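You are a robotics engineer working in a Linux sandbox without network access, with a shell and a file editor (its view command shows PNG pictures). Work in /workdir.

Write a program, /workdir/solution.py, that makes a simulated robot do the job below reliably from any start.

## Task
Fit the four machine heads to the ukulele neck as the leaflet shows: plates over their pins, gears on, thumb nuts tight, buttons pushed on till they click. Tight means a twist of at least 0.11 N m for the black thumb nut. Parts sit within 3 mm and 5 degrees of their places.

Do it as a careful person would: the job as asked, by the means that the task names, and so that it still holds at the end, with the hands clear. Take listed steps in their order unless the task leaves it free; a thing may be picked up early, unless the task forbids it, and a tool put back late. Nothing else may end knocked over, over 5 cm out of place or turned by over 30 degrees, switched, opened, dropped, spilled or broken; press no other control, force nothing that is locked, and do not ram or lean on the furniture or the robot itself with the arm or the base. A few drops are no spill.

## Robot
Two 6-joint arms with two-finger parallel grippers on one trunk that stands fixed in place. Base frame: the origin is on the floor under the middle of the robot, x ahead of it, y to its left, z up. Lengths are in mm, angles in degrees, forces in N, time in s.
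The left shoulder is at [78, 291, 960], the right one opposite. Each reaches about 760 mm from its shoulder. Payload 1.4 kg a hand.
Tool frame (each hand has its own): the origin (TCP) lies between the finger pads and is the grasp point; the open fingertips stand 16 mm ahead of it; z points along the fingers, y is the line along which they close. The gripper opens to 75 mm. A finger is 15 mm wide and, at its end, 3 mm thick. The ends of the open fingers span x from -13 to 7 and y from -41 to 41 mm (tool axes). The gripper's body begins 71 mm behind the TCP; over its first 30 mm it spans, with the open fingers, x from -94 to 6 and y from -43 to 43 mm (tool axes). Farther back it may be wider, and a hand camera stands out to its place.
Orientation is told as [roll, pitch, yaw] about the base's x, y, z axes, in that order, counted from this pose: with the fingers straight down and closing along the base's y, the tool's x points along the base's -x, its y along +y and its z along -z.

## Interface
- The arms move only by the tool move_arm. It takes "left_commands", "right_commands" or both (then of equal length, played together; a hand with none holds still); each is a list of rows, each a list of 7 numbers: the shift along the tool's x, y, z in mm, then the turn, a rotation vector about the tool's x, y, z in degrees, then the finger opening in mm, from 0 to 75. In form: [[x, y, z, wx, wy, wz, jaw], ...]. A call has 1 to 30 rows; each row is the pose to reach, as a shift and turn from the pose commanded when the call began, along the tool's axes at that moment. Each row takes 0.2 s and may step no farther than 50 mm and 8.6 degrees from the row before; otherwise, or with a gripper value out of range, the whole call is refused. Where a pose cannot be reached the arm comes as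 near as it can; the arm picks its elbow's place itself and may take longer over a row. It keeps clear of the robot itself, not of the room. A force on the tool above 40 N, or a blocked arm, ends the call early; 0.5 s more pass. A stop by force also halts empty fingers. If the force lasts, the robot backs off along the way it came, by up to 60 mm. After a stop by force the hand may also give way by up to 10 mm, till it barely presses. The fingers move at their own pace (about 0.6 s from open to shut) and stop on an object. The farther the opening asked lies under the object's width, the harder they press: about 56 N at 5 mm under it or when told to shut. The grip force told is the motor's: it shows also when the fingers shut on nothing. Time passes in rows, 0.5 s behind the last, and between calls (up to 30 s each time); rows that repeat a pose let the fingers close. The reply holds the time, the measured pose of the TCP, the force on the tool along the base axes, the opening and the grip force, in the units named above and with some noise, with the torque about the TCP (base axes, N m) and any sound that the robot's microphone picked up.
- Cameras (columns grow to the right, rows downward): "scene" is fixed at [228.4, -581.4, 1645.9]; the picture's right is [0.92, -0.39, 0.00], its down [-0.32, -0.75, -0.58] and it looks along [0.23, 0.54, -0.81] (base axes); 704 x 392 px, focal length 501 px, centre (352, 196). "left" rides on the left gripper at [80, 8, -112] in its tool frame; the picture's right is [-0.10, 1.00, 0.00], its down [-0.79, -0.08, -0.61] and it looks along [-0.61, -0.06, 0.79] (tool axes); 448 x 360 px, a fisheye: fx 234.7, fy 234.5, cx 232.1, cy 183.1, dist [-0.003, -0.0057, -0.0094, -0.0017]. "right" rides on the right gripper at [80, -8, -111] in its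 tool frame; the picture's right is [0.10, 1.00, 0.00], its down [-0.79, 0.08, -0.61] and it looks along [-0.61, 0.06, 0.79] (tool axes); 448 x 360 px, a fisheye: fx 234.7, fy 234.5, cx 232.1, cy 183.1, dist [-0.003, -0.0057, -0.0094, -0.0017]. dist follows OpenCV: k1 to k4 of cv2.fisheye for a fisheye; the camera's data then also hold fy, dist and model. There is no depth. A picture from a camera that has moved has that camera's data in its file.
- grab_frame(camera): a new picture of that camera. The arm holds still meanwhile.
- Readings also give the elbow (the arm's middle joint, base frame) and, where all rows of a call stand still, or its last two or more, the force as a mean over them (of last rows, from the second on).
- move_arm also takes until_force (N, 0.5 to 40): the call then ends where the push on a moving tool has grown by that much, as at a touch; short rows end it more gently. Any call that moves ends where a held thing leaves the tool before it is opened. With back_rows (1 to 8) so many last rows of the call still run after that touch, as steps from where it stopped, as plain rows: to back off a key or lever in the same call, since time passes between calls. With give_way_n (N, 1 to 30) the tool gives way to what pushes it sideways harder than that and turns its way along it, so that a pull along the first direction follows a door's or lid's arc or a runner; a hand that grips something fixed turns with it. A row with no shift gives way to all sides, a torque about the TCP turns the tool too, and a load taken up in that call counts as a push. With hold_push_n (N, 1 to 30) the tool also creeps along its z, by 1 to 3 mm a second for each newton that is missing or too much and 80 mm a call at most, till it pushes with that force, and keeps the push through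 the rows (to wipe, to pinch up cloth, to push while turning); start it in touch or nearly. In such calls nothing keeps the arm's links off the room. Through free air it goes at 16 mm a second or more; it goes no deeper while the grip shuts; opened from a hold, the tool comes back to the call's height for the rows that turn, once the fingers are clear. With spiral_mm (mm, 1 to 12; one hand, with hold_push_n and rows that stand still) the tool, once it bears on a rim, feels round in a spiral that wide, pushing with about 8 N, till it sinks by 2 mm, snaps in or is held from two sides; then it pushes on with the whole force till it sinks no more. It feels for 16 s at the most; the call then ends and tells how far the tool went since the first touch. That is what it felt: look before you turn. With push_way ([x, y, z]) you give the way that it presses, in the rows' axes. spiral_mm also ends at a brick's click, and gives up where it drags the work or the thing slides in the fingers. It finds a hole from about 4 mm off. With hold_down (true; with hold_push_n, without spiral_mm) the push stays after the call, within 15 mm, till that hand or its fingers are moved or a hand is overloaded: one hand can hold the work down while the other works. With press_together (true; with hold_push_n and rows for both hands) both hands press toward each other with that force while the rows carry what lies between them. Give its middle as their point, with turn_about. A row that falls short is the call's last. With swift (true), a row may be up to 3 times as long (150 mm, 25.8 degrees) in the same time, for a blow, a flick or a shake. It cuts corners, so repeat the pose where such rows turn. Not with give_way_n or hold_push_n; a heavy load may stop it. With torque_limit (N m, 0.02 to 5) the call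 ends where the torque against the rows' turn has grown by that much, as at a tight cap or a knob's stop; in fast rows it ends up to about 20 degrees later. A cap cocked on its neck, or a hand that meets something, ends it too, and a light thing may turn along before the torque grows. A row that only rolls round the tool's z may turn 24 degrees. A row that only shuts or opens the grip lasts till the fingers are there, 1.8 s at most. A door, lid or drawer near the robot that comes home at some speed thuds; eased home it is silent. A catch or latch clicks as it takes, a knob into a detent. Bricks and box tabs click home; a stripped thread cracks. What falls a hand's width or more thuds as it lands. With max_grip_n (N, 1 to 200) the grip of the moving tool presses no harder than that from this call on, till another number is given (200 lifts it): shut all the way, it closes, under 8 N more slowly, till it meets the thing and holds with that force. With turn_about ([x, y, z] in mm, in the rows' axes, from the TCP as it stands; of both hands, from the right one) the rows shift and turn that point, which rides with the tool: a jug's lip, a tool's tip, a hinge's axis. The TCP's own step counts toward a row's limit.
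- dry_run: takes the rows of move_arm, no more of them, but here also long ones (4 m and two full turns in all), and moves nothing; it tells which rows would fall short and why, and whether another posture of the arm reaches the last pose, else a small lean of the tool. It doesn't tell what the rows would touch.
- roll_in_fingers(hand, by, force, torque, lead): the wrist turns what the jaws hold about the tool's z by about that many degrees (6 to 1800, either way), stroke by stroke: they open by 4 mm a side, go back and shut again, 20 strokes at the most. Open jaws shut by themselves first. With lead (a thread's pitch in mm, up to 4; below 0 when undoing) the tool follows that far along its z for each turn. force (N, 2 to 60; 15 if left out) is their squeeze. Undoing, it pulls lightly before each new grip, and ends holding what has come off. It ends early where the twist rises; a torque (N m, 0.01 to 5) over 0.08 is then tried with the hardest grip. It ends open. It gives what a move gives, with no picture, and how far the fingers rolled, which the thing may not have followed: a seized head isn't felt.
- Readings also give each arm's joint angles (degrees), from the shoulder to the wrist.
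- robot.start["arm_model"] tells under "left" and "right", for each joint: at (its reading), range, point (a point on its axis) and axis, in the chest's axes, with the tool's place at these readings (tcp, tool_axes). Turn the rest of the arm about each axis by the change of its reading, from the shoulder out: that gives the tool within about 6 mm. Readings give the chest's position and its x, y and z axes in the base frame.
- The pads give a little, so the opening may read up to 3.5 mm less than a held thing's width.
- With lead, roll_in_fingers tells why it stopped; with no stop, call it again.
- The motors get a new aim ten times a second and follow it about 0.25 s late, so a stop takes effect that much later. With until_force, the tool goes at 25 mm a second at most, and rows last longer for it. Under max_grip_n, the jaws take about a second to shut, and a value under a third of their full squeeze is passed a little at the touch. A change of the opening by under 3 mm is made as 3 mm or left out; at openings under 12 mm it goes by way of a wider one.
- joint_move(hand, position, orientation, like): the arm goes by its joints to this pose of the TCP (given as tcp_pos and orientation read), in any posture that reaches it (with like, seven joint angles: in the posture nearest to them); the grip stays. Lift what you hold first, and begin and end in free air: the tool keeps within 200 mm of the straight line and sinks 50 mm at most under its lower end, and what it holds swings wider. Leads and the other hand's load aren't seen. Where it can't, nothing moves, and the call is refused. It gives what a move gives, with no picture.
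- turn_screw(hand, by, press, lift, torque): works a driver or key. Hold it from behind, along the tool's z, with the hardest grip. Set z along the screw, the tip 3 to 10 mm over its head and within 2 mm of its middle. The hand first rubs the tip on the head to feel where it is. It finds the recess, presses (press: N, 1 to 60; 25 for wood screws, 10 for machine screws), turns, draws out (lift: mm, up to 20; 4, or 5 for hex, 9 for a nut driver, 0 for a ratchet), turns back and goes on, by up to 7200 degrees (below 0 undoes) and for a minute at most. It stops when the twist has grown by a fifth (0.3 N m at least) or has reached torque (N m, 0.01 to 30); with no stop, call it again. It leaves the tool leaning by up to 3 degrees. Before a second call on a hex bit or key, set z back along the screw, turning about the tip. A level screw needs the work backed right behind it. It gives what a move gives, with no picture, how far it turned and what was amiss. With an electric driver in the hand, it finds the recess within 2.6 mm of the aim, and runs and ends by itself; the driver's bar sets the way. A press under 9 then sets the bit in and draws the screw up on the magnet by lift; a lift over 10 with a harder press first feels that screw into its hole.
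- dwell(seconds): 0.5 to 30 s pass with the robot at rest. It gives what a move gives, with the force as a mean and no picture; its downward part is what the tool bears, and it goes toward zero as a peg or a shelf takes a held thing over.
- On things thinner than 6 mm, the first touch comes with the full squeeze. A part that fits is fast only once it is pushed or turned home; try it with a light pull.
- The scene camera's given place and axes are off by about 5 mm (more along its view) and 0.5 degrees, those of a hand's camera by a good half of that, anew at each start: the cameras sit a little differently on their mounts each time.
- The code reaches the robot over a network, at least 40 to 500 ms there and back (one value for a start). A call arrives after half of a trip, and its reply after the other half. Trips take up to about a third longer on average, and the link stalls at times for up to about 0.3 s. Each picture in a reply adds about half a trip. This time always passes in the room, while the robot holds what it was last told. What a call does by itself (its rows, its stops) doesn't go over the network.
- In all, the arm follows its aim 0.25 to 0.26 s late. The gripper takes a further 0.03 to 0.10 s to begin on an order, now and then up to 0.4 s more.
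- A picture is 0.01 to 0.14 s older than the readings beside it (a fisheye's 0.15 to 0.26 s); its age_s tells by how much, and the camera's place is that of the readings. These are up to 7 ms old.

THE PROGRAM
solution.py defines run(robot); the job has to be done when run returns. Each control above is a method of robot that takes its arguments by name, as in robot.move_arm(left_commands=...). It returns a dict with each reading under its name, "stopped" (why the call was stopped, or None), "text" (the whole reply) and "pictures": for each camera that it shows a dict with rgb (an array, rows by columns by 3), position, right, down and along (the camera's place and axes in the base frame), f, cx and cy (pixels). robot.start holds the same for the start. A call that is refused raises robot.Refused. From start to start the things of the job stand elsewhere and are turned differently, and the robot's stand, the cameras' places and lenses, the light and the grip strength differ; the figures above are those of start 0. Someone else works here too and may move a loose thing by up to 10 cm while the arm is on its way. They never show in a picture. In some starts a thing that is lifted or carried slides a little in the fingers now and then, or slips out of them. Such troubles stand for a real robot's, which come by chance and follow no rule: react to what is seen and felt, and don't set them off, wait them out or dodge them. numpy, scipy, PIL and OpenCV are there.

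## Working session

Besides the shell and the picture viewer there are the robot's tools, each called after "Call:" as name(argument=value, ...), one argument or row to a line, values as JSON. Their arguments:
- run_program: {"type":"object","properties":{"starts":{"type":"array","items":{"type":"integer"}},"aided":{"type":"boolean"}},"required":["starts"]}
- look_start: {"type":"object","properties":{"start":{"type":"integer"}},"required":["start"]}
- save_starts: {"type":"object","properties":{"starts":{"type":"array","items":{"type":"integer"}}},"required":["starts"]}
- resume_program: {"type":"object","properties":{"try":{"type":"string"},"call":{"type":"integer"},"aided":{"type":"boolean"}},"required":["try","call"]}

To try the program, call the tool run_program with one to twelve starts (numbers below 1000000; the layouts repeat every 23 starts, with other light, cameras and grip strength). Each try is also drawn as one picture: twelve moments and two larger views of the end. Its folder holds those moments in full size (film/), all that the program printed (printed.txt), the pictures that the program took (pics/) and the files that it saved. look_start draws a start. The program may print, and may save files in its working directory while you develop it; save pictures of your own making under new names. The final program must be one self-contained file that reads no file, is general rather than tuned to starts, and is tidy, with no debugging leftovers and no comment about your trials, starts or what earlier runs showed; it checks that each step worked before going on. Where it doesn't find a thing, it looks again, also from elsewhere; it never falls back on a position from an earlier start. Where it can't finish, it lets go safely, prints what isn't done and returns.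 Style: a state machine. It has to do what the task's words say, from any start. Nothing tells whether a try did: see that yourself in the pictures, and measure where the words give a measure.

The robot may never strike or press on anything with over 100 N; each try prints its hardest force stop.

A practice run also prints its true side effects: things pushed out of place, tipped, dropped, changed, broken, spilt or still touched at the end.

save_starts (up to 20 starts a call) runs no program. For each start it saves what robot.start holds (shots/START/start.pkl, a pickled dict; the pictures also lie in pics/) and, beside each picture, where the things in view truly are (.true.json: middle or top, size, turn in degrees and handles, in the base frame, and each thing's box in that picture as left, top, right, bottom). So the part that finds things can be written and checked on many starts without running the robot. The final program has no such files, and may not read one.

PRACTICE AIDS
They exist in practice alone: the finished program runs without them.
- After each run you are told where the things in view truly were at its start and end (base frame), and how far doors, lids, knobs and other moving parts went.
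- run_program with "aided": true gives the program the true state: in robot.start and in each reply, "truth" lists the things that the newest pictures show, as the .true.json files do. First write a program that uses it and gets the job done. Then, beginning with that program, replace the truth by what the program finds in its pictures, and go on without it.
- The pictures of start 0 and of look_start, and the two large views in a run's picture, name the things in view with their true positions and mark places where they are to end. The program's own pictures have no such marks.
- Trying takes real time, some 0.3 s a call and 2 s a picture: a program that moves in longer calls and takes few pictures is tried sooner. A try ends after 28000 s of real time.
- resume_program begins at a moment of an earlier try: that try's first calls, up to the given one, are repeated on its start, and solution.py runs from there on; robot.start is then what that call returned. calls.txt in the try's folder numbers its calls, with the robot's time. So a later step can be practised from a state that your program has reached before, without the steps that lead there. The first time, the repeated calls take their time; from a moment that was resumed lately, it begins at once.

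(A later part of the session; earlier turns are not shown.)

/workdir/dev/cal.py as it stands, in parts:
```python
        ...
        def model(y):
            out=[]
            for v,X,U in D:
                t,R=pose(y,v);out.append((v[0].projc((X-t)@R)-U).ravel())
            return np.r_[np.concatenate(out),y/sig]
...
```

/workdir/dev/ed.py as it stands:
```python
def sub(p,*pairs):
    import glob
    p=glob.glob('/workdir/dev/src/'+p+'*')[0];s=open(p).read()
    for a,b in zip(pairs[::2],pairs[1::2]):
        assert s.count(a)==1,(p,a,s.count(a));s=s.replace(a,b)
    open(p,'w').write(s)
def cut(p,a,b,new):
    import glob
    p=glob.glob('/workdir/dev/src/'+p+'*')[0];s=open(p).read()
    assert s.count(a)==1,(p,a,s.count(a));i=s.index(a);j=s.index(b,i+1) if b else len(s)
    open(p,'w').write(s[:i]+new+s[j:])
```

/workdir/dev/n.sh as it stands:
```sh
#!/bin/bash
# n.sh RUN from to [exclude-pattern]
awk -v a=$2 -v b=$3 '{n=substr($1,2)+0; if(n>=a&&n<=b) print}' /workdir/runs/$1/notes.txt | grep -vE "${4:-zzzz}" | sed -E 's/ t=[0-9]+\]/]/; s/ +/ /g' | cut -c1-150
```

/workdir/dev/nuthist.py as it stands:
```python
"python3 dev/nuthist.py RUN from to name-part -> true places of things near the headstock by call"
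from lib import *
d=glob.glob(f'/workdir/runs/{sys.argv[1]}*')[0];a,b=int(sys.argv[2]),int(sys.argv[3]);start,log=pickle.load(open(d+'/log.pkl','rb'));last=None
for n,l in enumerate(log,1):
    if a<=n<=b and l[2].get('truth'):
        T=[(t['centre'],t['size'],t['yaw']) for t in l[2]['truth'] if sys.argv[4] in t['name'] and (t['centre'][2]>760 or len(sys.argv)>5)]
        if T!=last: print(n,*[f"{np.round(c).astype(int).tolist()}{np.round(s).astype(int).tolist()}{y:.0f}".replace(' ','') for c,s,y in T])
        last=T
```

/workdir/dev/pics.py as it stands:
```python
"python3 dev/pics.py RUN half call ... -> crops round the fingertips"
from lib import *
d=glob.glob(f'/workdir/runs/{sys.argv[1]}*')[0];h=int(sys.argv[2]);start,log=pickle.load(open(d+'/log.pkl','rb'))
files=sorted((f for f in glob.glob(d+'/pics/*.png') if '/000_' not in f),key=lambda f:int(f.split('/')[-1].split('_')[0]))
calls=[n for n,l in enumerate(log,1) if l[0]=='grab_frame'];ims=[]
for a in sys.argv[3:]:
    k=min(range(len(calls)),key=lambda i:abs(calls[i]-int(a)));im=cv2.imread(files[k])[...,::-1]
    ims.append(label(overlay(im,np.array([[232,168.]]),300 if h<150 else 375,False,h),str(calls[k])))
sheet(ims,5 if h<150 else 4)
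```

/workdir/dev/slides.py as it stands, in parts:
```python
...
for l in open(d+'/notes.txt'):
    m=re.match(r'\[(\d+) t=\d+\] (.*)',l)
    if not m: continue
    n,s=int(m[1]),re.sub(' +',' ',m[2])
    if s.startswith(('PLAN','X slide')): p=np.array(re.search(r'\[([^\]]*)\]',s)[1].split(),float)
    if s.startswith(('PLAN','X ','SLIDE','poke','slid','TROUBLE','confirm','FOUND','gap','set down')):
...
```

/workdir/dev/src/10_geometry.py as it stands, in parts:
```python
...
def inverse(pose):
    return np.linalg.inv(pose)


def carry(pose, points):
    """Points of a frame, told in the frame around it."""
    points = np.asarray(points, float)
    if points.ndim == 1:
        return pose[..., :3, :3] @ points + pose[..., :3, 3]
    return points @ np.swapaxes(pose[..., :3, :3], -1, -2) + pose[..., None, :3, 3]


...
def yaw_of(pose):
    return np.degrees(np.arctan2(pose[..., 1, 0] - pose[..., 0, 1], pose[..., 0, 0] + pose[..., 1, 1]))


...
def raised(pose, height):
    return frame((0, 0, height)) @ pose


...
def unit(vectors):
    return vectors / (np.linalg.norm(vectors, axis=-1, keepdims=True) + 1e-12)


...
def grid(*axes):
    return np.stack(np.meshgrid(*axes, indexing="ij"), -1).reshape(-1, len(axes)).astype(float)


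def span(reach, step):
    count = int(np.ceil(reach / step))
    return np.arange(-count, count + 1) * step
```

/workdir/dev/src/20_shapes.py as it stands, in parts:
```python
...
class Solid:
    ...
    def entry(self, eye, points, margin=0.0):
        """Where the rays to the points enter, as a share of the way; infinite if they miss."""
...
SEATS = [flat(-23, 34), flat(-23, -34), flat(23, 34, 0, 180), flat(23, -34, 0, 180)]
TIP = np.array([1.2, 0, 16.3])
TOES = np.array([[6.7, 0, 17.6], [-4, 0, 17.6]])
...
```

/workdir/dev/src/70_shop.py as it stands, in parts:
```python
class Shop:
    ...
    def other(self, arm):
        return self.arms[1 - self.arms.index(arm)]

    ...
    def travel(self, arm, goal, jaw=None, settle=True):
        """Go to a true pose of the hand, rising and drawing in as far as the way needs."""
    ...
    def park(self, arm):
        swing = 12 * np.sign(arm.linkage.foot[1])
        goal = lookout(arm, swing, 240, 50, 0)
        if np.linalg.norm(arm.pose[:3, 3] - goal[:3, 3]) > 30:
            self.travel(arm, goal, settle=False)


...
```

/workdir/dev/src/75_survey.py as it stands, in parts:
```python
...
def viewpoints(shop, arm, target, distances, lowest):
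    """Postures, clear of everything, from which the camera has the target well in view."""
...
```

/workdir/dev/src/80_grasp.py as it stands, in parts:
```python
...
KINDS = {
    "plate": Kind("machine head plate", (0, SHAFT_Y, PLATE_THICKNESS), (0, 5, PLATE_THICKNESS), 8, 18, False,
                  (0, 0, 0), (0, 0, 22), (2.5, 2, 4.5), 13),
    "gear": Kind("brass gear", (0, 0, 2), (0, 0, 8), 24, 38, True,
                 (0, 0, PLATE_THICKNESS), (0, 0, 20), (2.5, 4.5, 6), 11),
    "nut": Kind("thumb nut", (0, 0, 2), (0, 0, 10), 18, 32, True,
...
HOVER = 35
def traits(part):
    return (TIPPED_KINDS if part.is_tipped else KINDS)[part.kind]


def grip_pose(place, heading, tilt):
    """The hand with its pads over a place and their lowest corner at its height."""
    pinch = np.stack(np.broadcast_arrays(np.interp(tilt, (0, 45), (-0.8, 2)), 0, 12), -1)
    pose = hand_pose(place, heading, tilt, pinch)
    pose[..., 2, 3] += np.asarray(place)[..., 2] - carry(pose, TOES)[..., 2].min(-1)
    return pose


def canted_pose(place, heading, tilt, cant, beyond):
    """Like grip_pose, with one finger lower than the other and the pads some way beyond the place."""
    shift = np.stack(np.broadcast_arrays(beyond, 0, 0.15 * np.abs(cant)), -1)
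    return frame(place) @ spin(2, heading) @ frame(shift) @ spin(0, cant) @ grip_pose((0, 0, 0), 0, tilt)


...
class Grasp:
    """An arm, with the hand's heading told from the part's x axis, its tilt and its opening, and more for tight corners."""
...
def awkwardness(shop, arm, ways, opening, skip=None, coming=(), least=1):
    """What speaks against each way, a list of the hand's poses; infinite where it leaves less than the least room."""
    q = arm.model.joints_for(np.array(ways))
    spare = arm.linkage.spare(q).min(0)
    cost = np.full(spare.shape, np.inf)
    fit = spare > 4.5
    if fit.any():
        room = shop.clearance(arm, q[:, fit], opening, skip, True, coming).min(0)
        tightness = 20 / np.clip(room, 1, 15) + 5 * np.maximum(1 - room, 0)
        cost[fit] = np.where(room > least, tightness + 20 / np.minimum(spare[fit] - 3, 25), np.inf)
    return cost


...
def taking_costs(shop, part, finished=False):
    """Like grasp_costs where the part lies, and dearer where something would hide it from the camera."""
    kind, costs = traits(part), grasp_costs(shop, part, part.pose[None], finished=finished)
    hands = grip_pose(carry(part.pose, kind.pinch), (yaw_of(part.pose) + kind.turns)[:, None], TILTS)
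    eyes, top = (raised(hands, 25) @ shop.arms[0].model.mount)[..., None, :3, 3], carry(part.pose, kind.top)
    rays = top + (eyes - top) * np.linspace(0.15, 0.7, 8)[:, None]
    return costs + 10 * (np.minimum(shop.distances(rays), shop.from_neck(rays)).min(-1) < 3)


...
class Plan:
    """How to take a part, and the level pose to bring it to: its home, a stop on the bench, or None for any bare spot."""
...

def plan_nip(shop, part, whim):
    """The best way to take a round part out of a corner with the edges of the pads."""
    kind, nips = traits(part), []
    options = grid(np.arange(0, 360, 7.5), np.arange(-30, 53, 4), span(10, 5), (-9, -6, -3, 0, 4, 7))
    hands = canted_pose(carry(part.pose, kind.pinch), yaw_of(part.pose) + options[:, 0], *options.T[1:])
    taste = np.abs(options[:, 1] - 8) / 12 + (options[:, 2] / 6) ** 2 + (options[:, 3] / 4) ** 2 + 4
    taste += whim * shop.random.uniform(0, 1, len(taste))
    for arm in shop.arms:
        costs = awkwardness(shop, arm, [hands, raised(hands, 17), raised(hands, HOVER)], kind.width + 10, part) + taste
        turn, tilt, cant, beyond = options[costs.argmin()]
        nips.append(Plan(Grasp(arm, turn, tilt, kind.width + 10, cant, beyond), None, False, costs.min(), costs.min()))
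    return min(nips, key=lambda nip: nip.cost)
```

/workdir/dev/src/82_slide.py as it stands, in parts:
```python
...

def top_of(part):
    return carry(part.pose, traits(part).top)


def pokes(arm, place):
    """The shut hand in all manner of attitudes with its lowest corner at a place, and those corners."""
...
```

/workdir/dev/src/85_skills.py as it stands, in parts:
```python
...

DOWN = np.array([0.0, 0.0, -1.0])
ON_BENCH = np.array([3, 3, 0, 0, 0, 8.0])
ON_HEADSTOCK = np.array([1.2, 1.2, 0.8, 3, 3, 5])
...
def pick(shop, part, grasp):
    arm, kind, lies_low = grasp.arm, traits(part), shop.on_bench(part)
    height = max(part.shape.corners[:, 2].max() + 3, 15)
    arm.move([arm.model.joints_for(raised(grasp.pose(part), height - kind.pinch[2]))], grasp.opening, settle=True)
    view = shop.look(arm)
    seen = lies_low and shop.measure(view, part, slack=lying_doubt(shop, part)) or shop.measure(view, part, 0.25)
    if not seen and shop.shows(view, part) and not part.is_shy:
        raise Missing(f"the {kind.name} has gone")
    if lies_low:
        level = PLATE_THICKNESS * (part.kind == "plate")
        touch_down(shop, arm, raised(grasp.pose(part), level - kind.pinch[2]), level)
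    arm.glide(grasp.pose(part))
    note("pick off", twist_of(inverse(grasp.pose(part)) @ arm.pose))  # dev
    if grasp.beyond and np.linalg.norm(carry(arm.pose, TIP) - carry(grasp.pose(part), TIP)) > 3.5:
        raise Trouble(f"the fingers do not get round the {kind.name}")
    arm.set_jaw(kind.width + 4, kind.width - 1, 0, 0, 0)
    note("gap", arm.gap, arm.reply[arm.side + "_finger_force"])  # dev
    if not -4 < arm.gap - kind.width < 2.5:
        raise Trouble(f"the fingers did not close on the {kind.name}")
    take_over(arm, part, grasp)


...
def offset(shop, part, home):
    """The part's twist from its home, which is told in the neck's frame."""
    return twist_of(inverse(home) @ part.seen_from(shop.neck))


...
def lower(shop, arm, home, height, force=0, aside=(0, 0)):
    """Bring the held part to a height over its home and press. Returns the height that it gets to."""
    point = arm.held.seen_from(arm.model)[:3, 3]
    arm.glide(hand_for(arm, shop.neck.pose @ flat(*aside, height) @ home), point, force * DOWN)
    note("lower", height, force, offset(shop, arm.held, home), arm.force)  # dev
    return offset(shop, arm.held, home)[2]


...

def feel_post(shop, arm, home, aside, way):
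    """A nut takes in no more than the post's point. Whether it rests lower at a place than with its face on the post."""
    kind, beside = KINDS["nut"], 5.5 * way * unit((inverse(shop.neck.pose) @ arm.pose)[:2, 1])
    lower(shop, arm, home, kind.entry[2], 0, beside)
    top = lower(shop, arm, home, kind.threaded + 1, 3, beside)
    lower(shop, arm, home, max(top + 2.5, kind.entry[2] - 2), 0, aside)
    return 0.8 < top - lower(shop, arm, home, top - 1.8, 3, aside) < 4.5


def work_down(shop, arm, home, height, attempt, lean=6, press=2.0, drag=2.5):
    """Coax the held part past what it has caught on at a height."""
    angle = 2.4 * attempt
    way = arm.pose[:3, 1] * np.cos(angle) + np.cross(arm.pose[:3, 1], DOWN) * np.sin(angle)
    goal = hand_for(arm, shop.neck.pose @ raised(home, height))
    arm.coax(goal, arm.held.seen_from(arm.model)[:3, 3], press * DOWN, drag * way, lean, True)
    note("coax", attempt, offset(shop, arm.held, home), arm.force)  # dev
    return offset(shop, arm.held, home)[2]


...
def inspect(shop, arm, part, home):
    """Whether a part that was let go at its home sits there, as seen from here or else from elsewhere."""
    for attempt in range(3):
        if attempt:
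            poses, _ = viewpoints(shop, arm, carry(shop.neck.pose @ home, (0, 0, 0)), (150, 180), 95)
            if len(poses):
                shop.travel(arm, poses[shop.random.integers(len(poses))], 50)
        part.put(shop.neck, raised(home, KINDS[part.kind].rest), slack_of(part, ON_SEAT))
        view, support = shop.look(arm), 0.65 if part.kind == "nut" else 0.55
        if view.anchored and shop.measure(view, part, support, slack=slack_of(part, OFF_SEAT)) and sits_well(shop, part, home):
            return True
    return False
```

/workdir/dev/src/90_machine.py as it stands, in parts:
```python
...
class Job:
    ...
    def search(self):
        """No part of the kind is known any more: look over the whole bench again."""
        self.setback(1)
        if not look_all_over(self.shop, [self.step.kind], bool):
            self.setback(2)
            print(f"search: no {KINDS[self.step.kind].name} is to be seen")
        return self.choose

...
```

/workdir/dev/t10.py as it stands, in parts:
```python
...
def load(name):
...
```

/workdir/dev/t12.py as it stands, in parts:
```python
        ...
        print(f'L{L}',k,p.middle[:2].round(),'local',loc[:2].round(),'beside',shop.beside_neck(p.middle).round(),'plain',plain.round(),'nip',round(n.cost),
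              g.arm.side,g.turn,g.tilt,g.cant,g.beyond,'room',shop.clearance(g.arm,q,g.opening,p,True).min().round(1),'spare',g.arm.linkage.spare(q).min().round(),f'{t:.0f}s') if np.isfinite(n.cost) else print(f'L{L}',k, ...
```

```bash
cd /workdir && cat > dev/puts.py <<'EOF'
"python3 dev/puts.py RUN -> nut put_on sequences with true heights"
import pickle,glob,re,sys,numpy as np
for d in sorted(glob.glob(f'/workdir/runs/{sys.argv[1]}*')):
    start,log=pickle.load(open(d+'/log.pkl','rb'));on=False;goal=None
    for l in open(d+'/notes.txt'):
        m=re.match(r'\[(\d+) t=\d+\] (.*)',l)
        if not m: continue
        n,s=int(m[1]),re.sub(' +',' ',m[2])
        if s.startswith('PLAN'):
            on=s.startswith('PLAN nut') and ' True ' in s and 'inf' not in s
            if on: print('\n'+d[-10:],n,s[5:10],end=': ');k=0
        if on and s.startswith(('line up','lower')):
            k+=1
            if k>9: continue
            v=np.array(re.search(r'\[([^\]]*)\]',s)[1].split(),float)
            T=[t for t in log[n-1][2].get('truth') or [] if 'nut' in t['name'] and t['centre'][2]>809]
            print(f"{'u' if s[1]=='i' else s.split()[1][:3]}({v[0]:.1f},{v[1]:.1f},{v[2]+11*(s[1]=='i'):.1f}|{T[0]['centre'][2]-806 if T else 0:.0f})",end=' ')
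EOF
python3 dev/puts.py 031; echo; bash dev/n.sh 031_start28 403 412 "see (neck|gear)"; python3 dev/nuthist.py 031_start28 402 412 "thumb nut"
```

```text
31_start28 341 nut 0: u(0.6,-0.0,23.0|22) u(1.0,0.5,12.5|12) u(-0.5,-0.1,6.7|6) u(-0.4,0.0,6.5|6) 11(-0.5,1.7,6.5|6) 7(-0.7,1.4,5.7|6) 9(-0.5,-0.4,6.7|6) 3.9(-0.4,-0.6,5.8|6) 10(-0.5,-0.2,6.5|6) 
31_start28 411 nut 0: u(1.2,0.9,21.9|21) u(-1.0,0.6,10.5|10) 11(-0.3,4.1,11.2|11) 7(-0.9,5.4,7.6|8) 10.(-0.5,0.3,8.5|8) 5.8(-0.2,-0.1,5.9|6) 
31_start28 520 nut 1: u(0.8,0.2,24.0|24) u(-0.5,-0.9,10.9|11) 11(-0.5,5.1,11.5|11) 7(-1.0,6.0,7.8|8) 10.(-0.2,0.1,10.5|11) 6.0(0.5,0.5,5.9|6) 
31_start28 617 nut 2: u(-0.0,0.8,22.9|23) u(-0.4,-0.4,10.4|10) 11(-0.3,5.4,9.9|9) 7(-0.1,5.2,7.4|8) 9.8(-0.1,-0.3,8.2|8) 5.5(-0.3,-0.4,5.3|6) 
31_start35 334 nut 0: u(0.5,0.9,22.5|22) u(-0.0,-0.9,11.1|11) 11(-0.2,4.4,11.2|11) 7(-0.6,4.8,7.7|8) 10.(1.2,-0.0,12.5|13) 5.8(0.2,-0.1,5.8|6) 
31_start35 416 nut 1: u(-1.7,1.2,18.1|18) u(0.0,0.3,11.9|12) 11(-0.8,5.5,10.0|10) 7(-0.4,5.4,7.4|8) 9.9(0.4,-0.2,10.7|11) 5.6(0.2,0.1,5.1|6) 
31_start35 528 nut 2: u(-0.5,1.4,21.9|22) u(0.1,0.2,12.3|12) 11(-0.1,4.4,8.7|8) 7(-0.8,5.7,8.1|8) 10.(-0.4,-0.5,6.5|6) 6.3(-1.3,0.3,6.5|6) 
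31_start35 667 nut 3: u(-0.3,-1.1,22.1|22) u(-0.1,-0.6,11.1|11) 11(-0.0,6.3,12.2|11) 7(-1.0,5.2,7.8|8) 10.(0.6,-0.3,8.7|9) 5.9(-0.2,-0.1,5.2|6) 
31_start43 441 nut 0: u(0.9,-2.5,22.4|22) u(0.4,-0.2,10.9|10) 11(-0.7,5.0,10.9|10) 7(-0.3,5.2,8.2|8) 10.(0.5,0.2,10.8|10) 6.3(-0.1,0.2,5.9|6) 
31_start43 547 nut 1: u(0.9,-1.3,21.4|23) u(0.3,-0.3,11.4|13) 11(-0.2,7.0,8.2|10) 7(0.2,6.6,5.5|8) 9(0.6,1.4,7.5|9) 3.7(0.5,0.1,3.6|6) 
31_start43 652 nut 2: u(1.0,0.4,24.2|24) u(0.6,-0.3,11.2|11) 11(1.3,5.1,12.9|13) 7(-0.4,5.5,7.7|8) 10.(-0.8,-0.5,8.5|8) 5.9(0.2,-0.0,5.5|6) 
31_start43 821 nut 3: 
31_start54 391 nut 0: u(-0.4,0.1,23.7|23) u(-0.6,0.1,10.9|10) 11(-0.8,5.5,10.4|10) 7(-0.4,5.2,8.1|8) 10.(0.0,0.3,10.0|10) 6.3(0.1,-0.4,6.2|6) 
31_start54 487 nut 1: u(-0.4,0.8,22.6|23) u(0.2,1.2,10.7|11) 11(-0.9,5.6,10.7|11) 7(-0.5,5.8,6.9|8) 9.3(-1.5,0.6,8.0|9) 5.0(-0.4,0.3,6.1|6) 10(-0.3,0.2,6.6|6) 11(1.2,-1.0,6.7|6) 7(0.9,-1.1,5.6|6) 
31_start54 626 nut 2: u(-0.0,1.3,20.2|20) u(-1.3,0.0,10.1|10) 11(-0.4,6.6,9.9|10) 7(0.2,5.6,7.4|8) 9.9(0.0,-0.2,9.0|9) 5.6(0.6,-0.1,5.2|6) 
31_start54 702 nut 3: u(-0.9,0.8,21.5|21) u(-0.9,0.0,9.6|9) 11(-1.2,4.8,9.9|9) 7(-0.7,5.0,8.2|8) 10.(-1.4,0.4,8.6|8) 6.4(-0.5,-0.2,6.3|6) 
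[403] see nut ok sup 1.00 n 25 sur 1.3 [ 0.88 -0.04 -0.04 -0.04 0.65 -0.01]
[403] TROUBLE the thumb nut misses its post
[403] STATE recover
[403] STATE put_back
[408] see nut ok sup 1.00 n 25 sur 1.0 [ 0.73 -0.03 -0.03 0.04 0.42 -0. ]
[409] set down at -0.59 [ 0.2 -1. 4.1]
[411] STATE choose
[411] STATE approach
[411] PLAN nut 0 [598.3 140.68 747.37] left 345.0 20.0 True 6.93 3.67 [514.96 -5.5 802.38] 0 0
402 [522,-6,812][18,18,10]16
405 [521,-5,820][18,18,10]16
406 [520,-5,836][18,18,10]16
407 [395,-1,770][18,18,10]16
409
```

```bash
cd /workdir && grep -n "look_closer" runs/031_start54/notes.txt; n=$(grep "STATE look_closer" runs/031_start54/notes.txt | head -1 | sed -E 's/^\[([0-9]+).*/\1/'); bash dev/n.sh 031_start54 $((n-26)) $((n+40)) "see neck" | cut -c1-135; python3 dev/nuthist.py 031_start54 $((n-26)) $((n+40)) "gear" | cut -c1-160
```

```text
355:[317 t=940] STATE look_closer
[291] STATE check
[292] see gear ok sup 0.79 n 29 sur 1.5 [-0.24 0.07 0.53 -0.06 -0.12 -0.03]
[292] see gear ok sup 0.73 n 52 sur 0.4 [ 0. -0.05 0.17 -0.01 -0.03 -0. ]
[292] AFTER gear [-0.01 -0. 0.02 -0.07 -0.01 -0. ]
[292] STATE accept
[292] STATE choose
[292] STATE approach
[292] PLAN gear 2 [ 390.22 -205.15 744.47] left 345.0 45.0 True 12.9 7.14 [465.48 -15.12 792.41] 0 0
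[297] see gear NO sup 0.27 n 22 sur 1.4 [ 0.91 -0.8 -0.57 -0.17 0.04 -0.05]
[297] see gear ok sup 0.88 n 66 sur 0.9 [-2.92 -0.77 0.12 -0.03 0.05 -0.06]
[297] confirm gear 0.93 0.61 [-0.75 0.12 0. 0. 0. 0. ] True
[297] STATE pick
[299] see gear NO sup 0.53 n 17 sur 2.4 [-0.87 -0.81 0.83 0.33 0.07 -0.07]
[299] see gear ok sup 0.87 n 69 sur 0.8 [-0.29 -0.68 -0.06 0.01 0. -0.05]
[300] touch -0.16
[301] pick off [ 0.75 -0.32 0.38 0.02 -0.09 0.07]
[302] gap 23.1 54.7
[304] see gear NO sup 0.43 n 23 sur 1.1 [ 0.02 -0.86 0.32 -0. 0.17 -0.06]
[304] see gear NO sup 0.22 n 63 sur 3.2 [-0.92 -0.08 -1.29 0.31 -0.16 0.02]
[304] see gear NO sup 0.22 n 63 sur 3.2 [-0.92 -0.08 -1.29 0.31 -0.16 0.02]
[304] STATE bring
[307] see gear NO sup 0.20 n 45 sur 0.2 [ 0.01 -0.02 -0.07 0.04 0.04 -0. ]
[307] see gear NO sup 0.25 n 64 sur 4.7 [-1.41 0.05 -1.92 -0.06 -0.01 0.02]
[307] see gear* NO sup 0.59 n 70 sur 2.5 [-2.53 -0.03 -5.42 0.53 -6.47 0.07]
[307] line up [-1.58 1.29 13.32 0.42 0.46 0.19]
[309] see gear NO sup 0.00 n 47 sur 0.0 [-0. 0. 0. 0. -0. 0.]
[309] see gear NO sup 0.19 n 63 sur 3.7 [-1.12 -0.1 -1.44 0.21 -0.65 0.02]
[309] see gear* NO sup 0.67 n 64 sur 2.7 [-0.22 0.72 -5.36 -2.79 -8.94 0.07]
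[309] line up [ 0.82 -1.28 -0.19 -0.14 -0.06 0.07]
[309] STATE put_on
[310] lower 11 0 [ 0.11 1.15 12.68 0.17 0.04 0.06] [ 0.2 -0.1 0.2]
[311] lower 4.6 0 [ 0.03 0.48 5.45 0.18 0.03 -0.04] [ 0.3 0.4 -0.4]
[312] lower 0 3 [-0.09 0.18 0.36 0.08 -0.14 0.11] [-0.4 0.9 3. ]
[312] STATE release
[314] STATE check
[315] see gear NO sup 0.00 n 48 sur 0.2 [ 0.01 -0.01 -0.06 -0. 0.01 -0. ]
[315] see gear NO sup 0.07 n 40 sur 1.0 [ 0.42 -0.09 -0.07 0.01 0.13 -0. ]
[316] see gear NO sup 0.00 n 48 sur 0.0 [ 0. 0. 0. -0. 0. 0.]
[316] see gear NO sup 0.03 n 40 sur 0.7 [ 0.25 -0.06 -0.05 -0.01 0.12 -0. ]
[317] see gear NO sup 0.00 n 48 sur 0.0 [ 0. 0. 0. -0. 0. 0.]
[317] see gear NO sup 0.00 n 42 sur 0.3 [-0.09 0.04 0.03 -0.03 0.01 0. ]
[317] STATE look_closer
[321] see gear ok sup 0.87 n 45 sur 0.9 [-0.18 -0.15 -0.02 -0. -0.01 0.04]
[321] see gear ok sup 0.81 n 47 sur 1.8 [-0.73 0.27 -0.08 -0.08 -0.14 -0.04]
[324] see gear ok sup 0.67 n 52 sur 2.6 [-0.04 0.44 -0.59 -0.06 0.01 -0.02]
[324] see gear ok sup 0.79 n 38 sur 0.5 [-0.07 -0.02 0.23 0.01 -0.05 -0. ]
[327] see gear ok sup 0.89 n 38 sur 0.3 [-0.06 -0.01 -0.01 0.05 0. 0.01]
[327] see gear ok sup 0.84 n 45 sur 1.2 [ 0.1 -0.1 -0.32 0.13 0.03 0.01]
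[335] FOUND ('gear', 0.91, 375.0, -58.0) ('gear', 0.82, 465.0, -14.0)
[335] AFTER gear [ 1.04 -0.98 0.61 6.18 -7.81 -179.23]
[335] STATE choose
[335] STATE approach
[335] PLAN gear aside [464.94 -14.37 797.06] right 90.0 10.0 False 15.53 3.54 [237. -18. 740.48] 0 0
[337] see gear ok sup 0.69 n 45 sur 1.0 [-0.13 -0.17 -0.08 0.02 0.07 0.04]
[337] see gear NO sup 0.46 n 48 sur 1.3 [-0.17 -0.23 0.28 -0.03 0. -0.06]
[337] see gear ok sup 0.87 n 47 sur 1.8 [ 0.5 -0.99 -0.42 -2.67 -3.71 -0.08]
[337] STATE pick
[339] see gear ok sup 0.84 n 51 sur 1.0 [ 0.08 0.19 0.1 0.05 0.01 -0.02]
[339] see gear NO sup 0.36 n 55 sur 1.2 [-0.19 0.19 0.04 -0.1 -0.09 -0.03]
[339] see gear ok sup 0.87 n 53 sur 1.7 [ 0.28 -0.04 0.06 -1.21 -2.53 -0.01]
[340] pick off [-0.09 -0.69 -1.19 0.19 -0.18 0.08]
[341] gap 22.0 54.1
[344] see gear ok sup 0.74 n 42 sur 1.3 [-0.09 -0.29 -0.16 -0.03 0.11 0.02]
[344] see gear NO sup 0.42 n 38 sur 0.9 [-0.15 0.07 0.11 -0.05 0.02 -0.03]
[344] see gear ok sup 0.94 n 52 sur 1.0 [-0.33 -0.18 -0.01 0.42 -0.55 0.01]
[344] STATE restage
[346] see gear ok sup 0.92 n 52 sur 0.5 [ 0.13 -0.04 -0.07 -0.16 0.27 -0. ]
[347] set down at 0.32 [0.2 0.1 3.6]
[349] STATE choose
[349] STATE approach
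[349] PLAN gear 2 [374.7 -58.34 744.52] left 195.0 -25.0 True 13.62 7.29 [465.38 -14.53 792.52] 0 0
[353] see gear ok sup 0.85 n 59 sur 1.6 [ 0.37 -0.1 -0.22 0.09 0.05 -0.06]
[353] see gear ok sup 0.70 n 60 sur 2.0 [ 0.21 -0.37 0.24 0.12 0.15 0.07]
[353] see gear ok sup 0.89 n 56 sur 0.6 [ 1.36 -0.46 -0.14 0.01 -0.03 -0.01]
[353] confirm gear 0.83 0.48 [-0.7 -0.56 0. 0. 0. -0. ] True
[353] STATE pick
[355] see gear ok sup 0.70 n 69 sur 0.5 [-0.07 -0. -0.03 -0.07 -0.09 0.01]
[355] see gear ok sup 0.66 n 70 sur 1.8 [ 0.15 -0.26 0.21 0.03 0.09 0.04]
[355] see gear ok sup 0.85 n 62 sur 0.5 [-0.07 0.08 -0.07 0.01 -0.01 -0. ]
[356] touch -0.36
[357] pick off [0. 0.25 0.47 0. 0.02 0.04]
291 [422,-74,797][24,23,8]129 [422,-7,797][24,23,8]110
303 [422,-74,797][24,23,8]129 [393,-197,772][24,23,8]110 [422,-7,797][24,23,8]110
305 [422,-74,797][24,23,8]129 [469,-6,830][24,23,8]19 [422,-7,797][24,23,8]110
306 [422,-74,797][24,23,8]129 [468,-6,829][24,23,8]20 [422,-7,797][24,23,8]110
308 [422,-74,797][24,23,8]129 [467,-7,816][24,23,8]20 [422,-7,797][24,23,8]110
310 [422,-74,797][24,23,8]129 [469,-7,809][24,23,8]20 [422,-7,797][24,23,8]110
311 [422,-74,797][24,23,8]129 [468,-7,802][24,23,8]19 [422,-7,797][24,23,8]110
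312 [422,-74,797][24,23,8]129 [468,-6,797][24,23,8]20 [422,-7,797][24,23,8]110
341 [422,-74,797][24,23,8]129 [468,-6,797][24,23,8]19 [422,-7,797][24,23,8]110
342 [422,-74,797][24,23,8]129 [468,-7,818][24,23,8]18 [422,-7,797][24,23,8]110
343 [422,-74,797][24,23,8]129 [468,-7,853][24,23,8]18 [422,-7,797][24,23,8]110
345 [422,-74,797][24,23,8]129 [240,-12,768][24,23,8]19 [422,-7,797][24,23,8]110
347 [422,-74,797][24,23,8]129 [422,-7,797][24,23,8]110
```

```bash
cd /workdir && bash dev/n.sh 031_start43 229 270 "see neck" | cut -c1-135; python3 dev/nuthist.py 031_start43 238 262 "machine head" | sed -E 's/\[5[0-9]+,-?[0-9]+,79[67]\][^ ]*//g' | cut -c1-160;  bash dev/n.sh 031_start43 50 100 "see neck|STATE" | cut -c1-400 | head -20; grep SURVEYED runs/031_start43/notes.txt
```

```text
[229] see plate ok sup 0.67 n 136 sur 3.5 [-0.37 -0.49 0.78 0.25 -1.13 0.74]
[229] AFTER plate [-0.49 -0.38 0.43 0.21 -1.09 0.66]
[229] STATE accept
[229] STATE choose
[229] STATE approach
[229] PLAN plate 3 [ 465.86 -195.32 751.18] right 0.0 40.0 False 24.19 5.59 [355.78 117.87 745.03] 0 0
[233] see plate ok sup 0.55 n 139 sur 0.8 [ 1.09 2.28 -0.13 0.02 0.05 0.69]
[233] confirm plate 0.55 0.37 [0.25 0.09 0. 0. 0. 0.08] True
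[233] STATE pick
[235] see plate ok sup 0.51 n 150 sur 1.6 [ 1.24 0.46 -0.33 0.07 0.02 0.12]
[236] touch -0.73
[237] pick off [-1.36 0.32 -0.53 -0.02 -0.3 0.14]
[238] gap 5.9 49.3
[240] see plate ok sup 0.74 n 126 sur 1.5 [ 0.27 0.07 0.39 -0.34 0.85 -0.01]
[240] STATE restage
[242] see plate ok sup 0.67 n 126 sur 2.7 [-0.08 -0.15 0.16 -0.09 0.67 0.4 ]
[243] set down at 1.64 [0.7 0.9 2.9]
[245] STATE approach
[245] PLAN plate 3 [344.81 124.22 750.94] right 180.0 20.0 True 9.54 3.57 [554.88 -77.26 794.91] 0 0
[248] see plate ok sup 0.88 n 132 sur 1.5 [-2.36 -0.29 0.94 0.11 -0.13 -0.04]
[248] confirm plate 0.88 0.62 [ 0.08 -0.02 0. 0. 0. 0.01] True
[248] STATE pick
[250] see plate ok sup 0.88 n 143 sur 1.7 [ 0.87 -0.35 0.76 0.1 -0.09 0.27]
[251] touch -0.21
[252] pick off [ 0.16 -0.04 -0.3 0.12 -0.15 0.07]
[253] gap 5.9 50.5
[255] see plate ok sup 0.80 n 109 sur 4.2 [ 1.03 -1.04 -0.77 -2.17 -0.07 -0.11]
[255] STATE bring
[258] see plate NO sup 0.37 n 110 sur 0.7 [ 0.07 -0.04 -0.03 -0.16 -0.06 -0.1 ]
[258] line up [ 6. 0.85 7.18 0.44 -1.15 0.06]
[260] see plate* ok sup 0.66 n 110 sur 1.2 [ 0.26 -0.31 -0.6 -4.89 -0.07 -2.52]
[260] line up [ 1.45 -0.28 -2.07 -4.72 -0.19 -2.41]
[260] TROUBLE the part has shifted too far in the fingers
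[260] STATE recover
[260] STATE put_back
[265] see plate ok sup 0.85 n 107 sur 2.7 [-0.45 -0.18 -0.42 -1.07 -1.38 1.36]
[266] set down at 2.65 [0.5 1. 4.2]
[268] STATE choose
[268] STATE approach
[268] PLAN plate 3 [ 402.62 -112.94 751.19] right 180.0 25.0 True 10.12 3.85 [555.15 -78.06 795.12] 0 0
[270] see plate ok sup 0.86 n 138 sur 1.7 [-0.81 2.73 0.15 0.03 -0.07 1.5 ]
[270] confirm plate 0.86 0.57 [-0.21 0.05 0. 0. 0. -0.12] True
[270] STATE pick
238   
239  [464,-195,774][44,13,56]-94  
241  [358,126,770][44,13,56]-119  
243   
254  [357,124,773][44,13,56]-119  
255  [357,124,772][44,13,56]-119  
256  [543,-87,873][44,13,56]91  
257  [573,-75,825][44,13,56]90  
259  [579,-74,815][44,13,56]90  
261  [576,-74,817][44,13,56]90  
262  [574,-73,824][44,13,56]90  
[58] leaflet [ 90.48 -124.99 -49.8 -0. -0. -2. ] 388.46692
[72] FOUND ('plate', 0.85, 371.0, -129.0)
[80] FOUND ('plate', 0.86, 371.0, -128.0)
[99] FOUND ('plate', 0.82, 385.0, -337.0) ('plate', 0.77, 466.0, -195.0) ('plate', 0.75, 352.0, -243.0) ('plate', 0.71, 372.0, -127.0)
[99] SURVEYED ('nut', 1.0, 550.0, 75.0) ('nut', 1.0, 400.0, -193.0) ('button', 1.0, 471.0, -83.0) ('button', 1.0, 482.0, 115.0) ('button', 1.0, 471.0,
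[99] PLAN button aside [470.79 -83.34 750.64] left 180.0 -15.0 False 21.53 8.88 [321. -9. 746.19] 0 0
[99 t=320] SURVEYED ('nut', 1.0, 550.0, 75.0) ('nut', 1.0, 400.0, -193.0) ('button', 1.0, 471.0, -83.0) ('button', 1.0, 482.0, 115.0) ('button', 1.0, 471.0, 50.0) ('button', 1.0, 409.0, 10.0) ('nut', 0.99, 766.0, 131.0) ('gear', 0.93, 748.0, 85.0) ('gear', 0.9, 593.0, 37.0) ('gear', 0.87, 377.0, 186.0) ('gear', 0.87, 639.0, 85.0) ('plate', 0.71, 372.0, -127.0) ('plate', 0.82, 385.0, -337.0) ('nut', 0.77, 315.0, 61.0) ('plate', 0.75, 352.0, -243.0) ('nut', 0.7, 392.0, 287.0) ('plate', 0.77, 466.0, -195.0) ('button', 0.47, 493.0, 226.0) ('button', 0.44, 443.0, 225.0) ('button', 0.42, 440.0, 286.0) ('button', 0.4, 492.0, 287.0) ('button', 0.35, 825.0, -418.0) ('plate', 0.37, 596.0, -23.0) ('plate', 0.39, 307.0, -459.0) ('plate', 0.3, 834.0, 69.0)
```

```bash
cd /workdir && cat dev/src/75_survey.py; python3 dev/pics.py 031_start54 170 304 309 315 321
```

```text
# -------------------------------------------------------------------------------------- survey

def find_neck(shop):
    """Look about from high up and match the neck's shape to the mahogany that shows."""
    views = []
    for inward, turn in ((-5, 0), (30, 10), (10, -35), (25, 45)):
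        for arm in shop.arms:
            way = -np.sign(arm.linkage.foot[1])
            shop.travel(arm, lookout(arm, way * inward, 250, 50, 18, way * turn), 75)
            views.append(shop.look(arm))
            shop.measure_fingers(views[-1])
        if len(views) >= 4:
            merit, x, y, z, yaw = max(match_neck(views, z) for z in arm.linkage.foot[2] - np.arange(120, 241, 30))
            trace("neck", merit, x, y, z, yaw)  # dev
            if merit > 0.4:
                shop.bench = Thing(shop.belief, "bench", None, None, flat(0, 0, z - NECK_HEIGHT), [0, 0, 25, 0, 0, 0])
                shop.neck = Thing(shop.belief, "neck", NECK, shop.bench, flat(x, y, NECK_HEIGHT, yaw), [25, 25, 0.2, 0.05, 0.05, 5])
                return views
    raise Trouble("the neck is not to be seen")


def match_neck(views, z):
    cells = grid(np.arange(100, 900, 6), np.arange(-700, 700, 6), [z])
    total, count = np.zeros((2, len(cells)), np.float32)
    for view in views:
        colour, shown = view.colours(cells)
        weight = shown / np.linalg.norm(cells - view.camera[:3, 3], axis=1) ** 4 * 400 ** 4
        total += weight * likeness("wood", colour) * ramp(colour[:, 1], 0.25, 0.15)
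        count += weight
    wood = (total / (count + 0.05)).reshape(134, 234)
    best = []
    for yaw in range(-90, 91, 5):
        stencil = np.zeros((121, 121), np.uint8)
        for outline in (HEADSTOCK, grid((-22, 22), (-330, -100))[[0, 1, 3, 2]]):
            corners = carry(spin(2, yaw), np.c_[outline, 0 * outline[:, 0]])[:, 1::-1] / 6 + 60
            cv2.fillConvexPoly(stencil, cv2.convexHull(np.round(corners).astype(np.int32)), 1)
        rim = cv2.dilate(stencil, np.ones((11, 11), np.uint8)) - stencil
        merit = cv2.filter2D(wood, -1, (stencil / stencil.sum() - rim / rim.sum()).astype(np.float32), borderType=cv2.BORDER_CONSTANT)
        best.append((merit.max(), *cells[merit.argmax()], yaw))
    return max(best)


def find_leaflet(shop):
    """Find the plane behind the neck in which all views agree on the leaflet's print, then its edges."""
    def poses(options):
        return shop.neck.pose @ frame(np.c_[options[:, :2], np.full(len(options), -NECK_HEIGHT)]) @ spin(2, options[:, 2])

    def best(options, count):
        marks = (np.array([sample(view.detail, view.picture.project(carry(into @ pose, sheet))) for view, into in views])
                 for pose in poses(options))
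        return options[np.argsort([(mark ** 2).sum() - (mark.sum(0) ** 2).sum() for mark in marks])[:count]]

    views = [(view, inverse(view.camera)) for view in shop.survey]
    sheet = carry(spin(1, 30), grid([0], span(220, 6), np.arange(70, 290, 6)))
    coarse = best(grid(np.arange(25, 200, 6), [-110], span(22, 2)), 5)
    middle = poses(best(np.vstack([option + grid(span(4, 1.4), [0], span(1.2, 0.6)) for option in coarse]), 1))[0]
    twists = np.outer(span(180, 3), np.eye(6)[1])
    merit = sum(shop.tracker(view, LEAFLET, shop.leaflet).sparse_scores(into @ middle, twists) for view, into in views)
    local = inverse(shop.bench.pose) @ middle @ twisted(twists[np.argmax(merit)])
    shop.leaflet = Thing(shop.belief, "leaflet", LEAFLET, shop.bench, local, [2, 3, 0, 0, 0, 0.5])
    trace("leaflet", twist_of(shop.leaflet.seen_from(shop.neck)), merit.max())  # dev


def viewpoints(shop, arm, target, distances, lowest):
    """Postures, clear of everything, from which the camera has the target well in view."""
    options = grid(distances, span(105, 15), np.arange(-20, 41, 10))
    gaze = unit(np.array([0, -0.28, 1.0]))
    points = carry(arm.model.mount, options[:, :1] * gaze)
    poses = hand_pose(target, bearing(target - arm.linkage.foot) + options[:, 1], options[:, 2], points)
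    q = arm.model.joints_for(poses)
    tips = carry(poses, TIP)
    fit = (arm.linkage.spare(q) > 6) & (tips[:, 2] > shop.bench.pose[2, 3] + lowest)
    fit[fit] = shop.clearance(arm, q[fit], 75) > 25
    return poses[fit], options[fit]


def orbit(shop, arm, distances, lowest, count):
    """Take views of the headstock from postures that differ as much as they can, until so many have shown it."""
    taken, views = [], []
    for _ in range(count + 2):
        poses, options = viewpoints(shop, arm, shop.neck.pose[:3, 3], distances, lowest)
        if sum(view.anchored for view in views) == count or not len(poses):
            break
        marks = options / (60, 60, 18)
        if taken:
            merit = np.linalg.norm(marks[:, None] - taken, axis=2).min(1) - 0.5 * marks[:, 0] - 0.3 * np.abs(marks[:, 1])
        else:
            merit = -np.abs(marks[:, 1]) - 0.5 * marks[:, 0]
        taken.append(marks[merit.argmax()])
        shop.travel(arm, poses[merit.argmax()], 75)
        views.append(shop.look(arm))
    return views


def cover(shop, arm, cells, wanted, count, height=190):
    """Take the views that show most of the cells; wanted tells how many more views each needs."""
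    options = grid(span(75, 15), np.arange(200, 601, 50), (-15, 0, 15, 30), span(120, 30))
    poses = lookout(arm, options[:, 0], options[:, 1], shop.bench.pose[2, 3] + height - arm.linkage.foot[2], options[:, 2], options[:, 3])
    q = arm.model.joints_for(poses)
    local = carry(inverse(shop.neck.pose) @ poses, (0, 0, 0))
    fit = (arm.linkage.spare(q) > 6) & (np.abs(local[:, 1]) < 330) & (local[:, 0] < 90)
    fit[fit] = shop.clearance(arm, q[fit], 75) > 30
    poses, sample_view = poses[fit], next(view for view in shop.survey if view.model is arm.model)
    worth = []
    for camera in poses @ arm.model.mount:
        shown = sample(sample_view.open_pixels, sample_view.picture.project(carry(inverse(camera), cells))) > 0.5
        shown[shown] = unscreened(shop, camera[:3, 3], cells[shown], margin=3)
        worth.append(shown * ramp(np.linalg.norm(cells - camera[:3, 3], axis=1), 560, 380))
    worth, views = np.array(worth), []
    for _ in range(count * (len(poses) > 0)):
        gains = worth @ np.maximum(wanted, 0) ** 2
        best = gains.argmax()
        if gains[best] < 0.02 * len(cells):
            break
        wanted -= worth[best]
        shop.travel(arm, poses[best], 75)
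        views.append(shop.look(arm))
        worth[np.linalg.norm((poses @ arm.model.mount - poses[best] @ arm.model.mount)[:, :3, 3], axis=1) < 60] = 0
    return views


def bench_cells(shop):
    """Points all over the part of the bench that the arms can get at, and thicker where the headstock hides it."""
    cells, close = (carry(shop.neck.pose, grid(span(x, 22 / density), span(y, 30 / density), [4 - NECK_HEIGHT]))
                    for x, y, density in ((320, 440, 1), (60, 110, 3)))
    cells = np.vstack([cells, close[shop.beside_neck(close) < 14]])
    reach = np.min([np.linalg.norm(cells[:, :2] - arm.linkage.foot[:2], axis=1) for arm in shop.arms], axis=0)
    return cells[(reach < 760) & (shop.distances(cells) > 0) & (shop.beside_neck(cells) > 4)]


def survey(shop):
    shop.neck = shop.leaflet = None
    for arm in shop.arms:
        arm.model.forget()
    lookouts = find_neck(shop)
    shop.survey = []
    arms = shop.nearest_first(shop.neck.pose[:3, 3])
    for arm in arms:
        shop.park(shop.other(arm))
        shop.survey += orbit(shop, arm, (260, 320, 400, 500), 190, 3)
        if not any(view.anchored and view.model is arm.model for view in shop.survey):
            raise Trouble(f"the {arm.side} camera does not make out the headstock")
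    shop.survey += lookouts
    find_leaflet(shop)
    cells = bench_cells(shop)
    wanted = np.full(len(cells), 3.0)
    for arm in arms[::-1]:
        shop.park(shop.other(arm))
        shop.survey += orbit(shop, arm, (180, 220), 95, 2)
        shop.survey += cover(shop, arm, cells, wanted, 5)
    find_leaflet(shop)
    shop.heights = Heights(shop)
```

View /workdir/out/m.png

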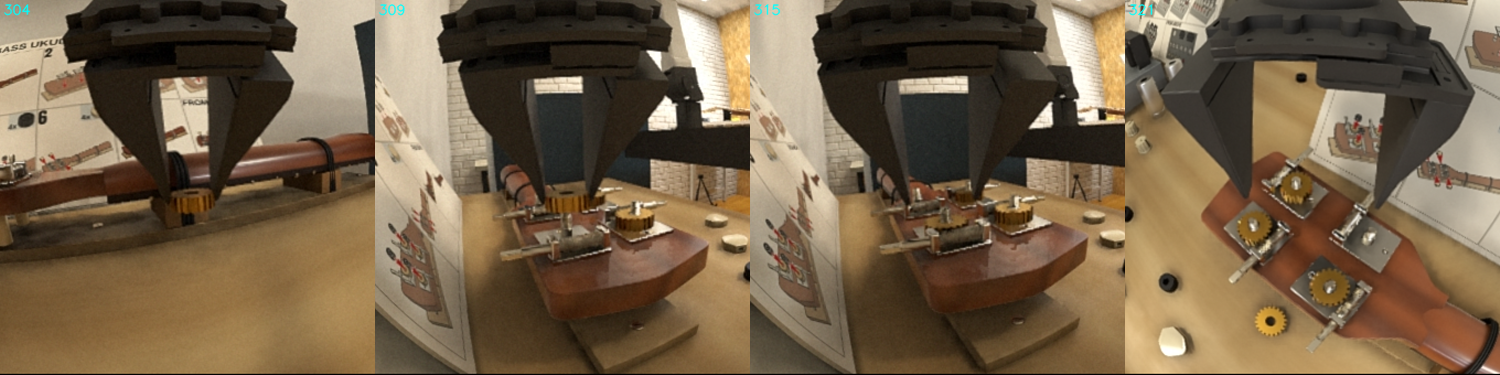

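```bash
cd /workdir && cat > /tmp/e2.py <<'EOF'
import sys;sys.path.insert(0,'/workdir/dev')
from ed import *
cut('85','def feel_post','def work_down','''def feel_post(shop, arm, home, aside, way):
    """A nut takes in no more than the post's point.

    Whether that already holds it, or else it rests lower at a place than with its face on the post."""
    kind, beside = KINDS["nut"], 6 * way * unit((inverse(shop.neck.pose) @ arm.pose)[:2, 1])
    if lower(shop, arm, home, kind.entry[2], 0, beside) < 9 and np.linalg.norm(offset(shop, arm.held, home)[:2]) < 3.2:
        return lower(shop, arm, home, kind.threaded, 2) < 9
    top = lower(shop, arm, home, kind.threaded + 1, 3, beside)
    lower(shop, arm, home, max(top + 2.5, kind.entry[2] - 2), 0, aside)
    return 0.8 < top - lower(shop, arm, home, top - 1.8, 3, aside) < 4.5


''')
sub('85','''    for attempt in range(3):
        if attempt:
            poses, _ = viewpoints(shop, arm, carry(shop.neck.pose @ home, (0, 0, 0)), (150, 180), 95)
            if len(poses):
                shop.travel(arm, poses[shop.random.integers(len(poses))], 50)
''','''    for attempt, arm in enumerate((arm, arm, shop.other(arm))):
        if attempt:
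            shop.park(shop.other(arm))
            poses, _ = viewpoints(shop, arm, carry(shop.neck.pose @ home, (0, 0, 0)), (150, 180), 95)
            if not len(poses):
                continue
            shop.travel(arm, poses[shop.random.integers(len(poses))], 50)
''')
cut('80','def plan_nip',None,'''def bites(part, hands):
    """For each pose of a hand, how far both pads reach to either side of a round part's middle, below its top."""
    outline = [(x, z) for z, back in ((17.6, -4), (15.5, -5), (13, -7.5), (10, -10.5), (7, -13.5)) for x in np.linspace(back, 6.7, 5)]
    reaches = []
    for y in np.array((-0.5, 0.5)) * traits(part).width:
        pad = carry(hands, np.insert(outline, 1, y, axis=1)) - top_of(part)
        along = (pad * unit(np.cross(hands[:, :3, 1], DOWN))[:, None]).sum(-1)
        reaches += [np.where(pad[..., 2] < -1, way * along, -9).max(1) for way in (-1, 1)]
    return np.min(reaches, axis=0)


def plan_nip(shop, part, whim):
    """The best way to take a round part out of a corner with the edges of the pads. The fingers may graze."""
    kind, nips = traits(part), []
    options = grid(np.arange(0, 360, 7.5), np.arange(-30, 53, 2), span(10, 5), np.arange(-4.5, 5, 1.5))
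    hands = canted_pose(carry(part.pose, kind.pinch), yaw_of(part.pose) + options[:, 0], *options.T[1:])
    bite = bites(part, hands)
    taste = np.abs(options[:, 1] - 8) / 12 + (options[:, 2] / 6) ** 2 + 2 * np.maximum(4 - bite, 0) ** 2 + 4
    options, hands, taste = options[bite > 1], hands[bite > 1], taste[bite > 1] + whim * shop.random.uniform(0, 1, (bite > 1).sum())
    for arm in shop.arms:
        costs = awkwardness(shop, arm, [hands, raised(hands, 15), raised(hands, HOVER)], kind.width + 10, part, least=-2) + taste
        turn, tilt, cant, beyond = options[costs.argmin()]
        nips.append(Plan(Grasp(arm, turn, tilt, kind.width + 10, cant, beyond), None, False, costs.min(), costs.min()))
    return min(nips, key=lambda nip: nip.cost)
''')
sub('82','''def top_of(part):
    return carry(part.pose, traits(part).top)


''','')
sub('80','''def grip_pose(place''','''def top_of(part):
    return carry(part.pose, traits(part).top)


def grip_pose(place''','''    eyes, top = (raised(hands, 25) @ shop.arms[0].model.mount)[..., None, :3, 3], carry(part.pose, kind.top)
''','''    eyes, top = (raised(hands, 25) @ shop.arms[0].model.mount)[..., None, :3, 3], top_of(part)
''','20 / np.clip(room, 1, 15) + 5 * np.maximum(1 - room, 0)','20 / np.clip(room, 1, 15) + 3 * np.maximum(1 - room, 0)')
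sub('85','''DOWN = np.array([0.0, 0.0, -1.0])
''','','''    if grasp.beyond and np.linalg.norm''','''    if grasp.opening < kind.opening and np.linalg.norm''')
sub('20','''TIP = np.array''','''DOWN = np.array([0.0, 0.0, -1.0])
TIP = np.array''')
EOF
python3 /tmp/e2.py && sed -i "s/'spare',g.arm/'bite',bites(p,g.pose(p)[None]).round(1),'spare',g.arm/" dev/t12.py && (python3 dev/t12.py 0 5 9 10 > /tmp/a.txt & python3 dev/t12.py 12 14 15 20 21; wait; cat /tmp/a.txt)
```

```text
L12 nut [539. -72.] local [ 57. -31.] beside 12.0 plain inf nip 18 right 0.0 10.0 10.0 3.0 room 2.4 bite [3.2] spare 16.0 20s
L14 gear [ 191. -295.] local [-200. -132.] beside 170.0 plain inf nip 17 right 300.0 -30.0 -5.0 1.5 room 3.1 bite [3.2] spare 37.0 16s
L15 gear [583.  37.] local [42. 94.] beside 13.0 plain inf nip 18 left 82.5 -6.0 -10.0 4.5 room 2.6 bite [3.5] spare 15.0 7s
L20 gear [744.  86.] local [209. 134.] plain inf no nip
L20 gear [595.  36.] local [60. 82.] beside 14.0 plain inf nip 31 left 30.0 26.0 -10.0 1.5 room 4.8 bite [1.1] spare 18.0 7s
L20 nut [763. 132.] local [227. 180.] plain inf no nip
L21 gear [ 588. -121.] local [ 49. -79.] plain inf no nip
L0 gear [ 595. -108.] local [  53. -126.] beside 23.0 plain inf nip 31 right 0.0 22.0 0.0 3.0 room 1.5 bite [2.3] spare 6.0 7s
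L0 nut [592.  35.] local [53. 17.] plain inf no nip
L5 nut [551. 244.] local [ 11. 285.] beside 192.0 plain inf nip 13 left 22.5 48.0 5.0 0.0 room 5.1 bite [4.6] spare 58.0 23s
L5 nut [609. -59.] local [ 69. -19.] beside 24.0 plain inf nip 32 right 7.5 26.0 10.0 0.0 room 0.4 bite [3.8] spare 12.0 12s
L9 gear [747. 177.] local [202. 241.] beside 226.0 plain inf nip 38 left 0.0 52.0 0.0 -1.5 room -0.4 bite [3.3] spare 7.0 6s
L9 nut [ 600. -161.] local [  67. -102.] beside 37.0 plain 15.0 nip 8 right 0.0 20.0 5.0 1.5 room 12.2 bite [4.] spare 23.0 14s
L10 nut [463. -85.] local [-41. -96.] beside 11.0 plain inf nip 13 left 7.5 48.0 0.0 -3.0 room 4.8 bite [3.4] spare 50.0 29s
```

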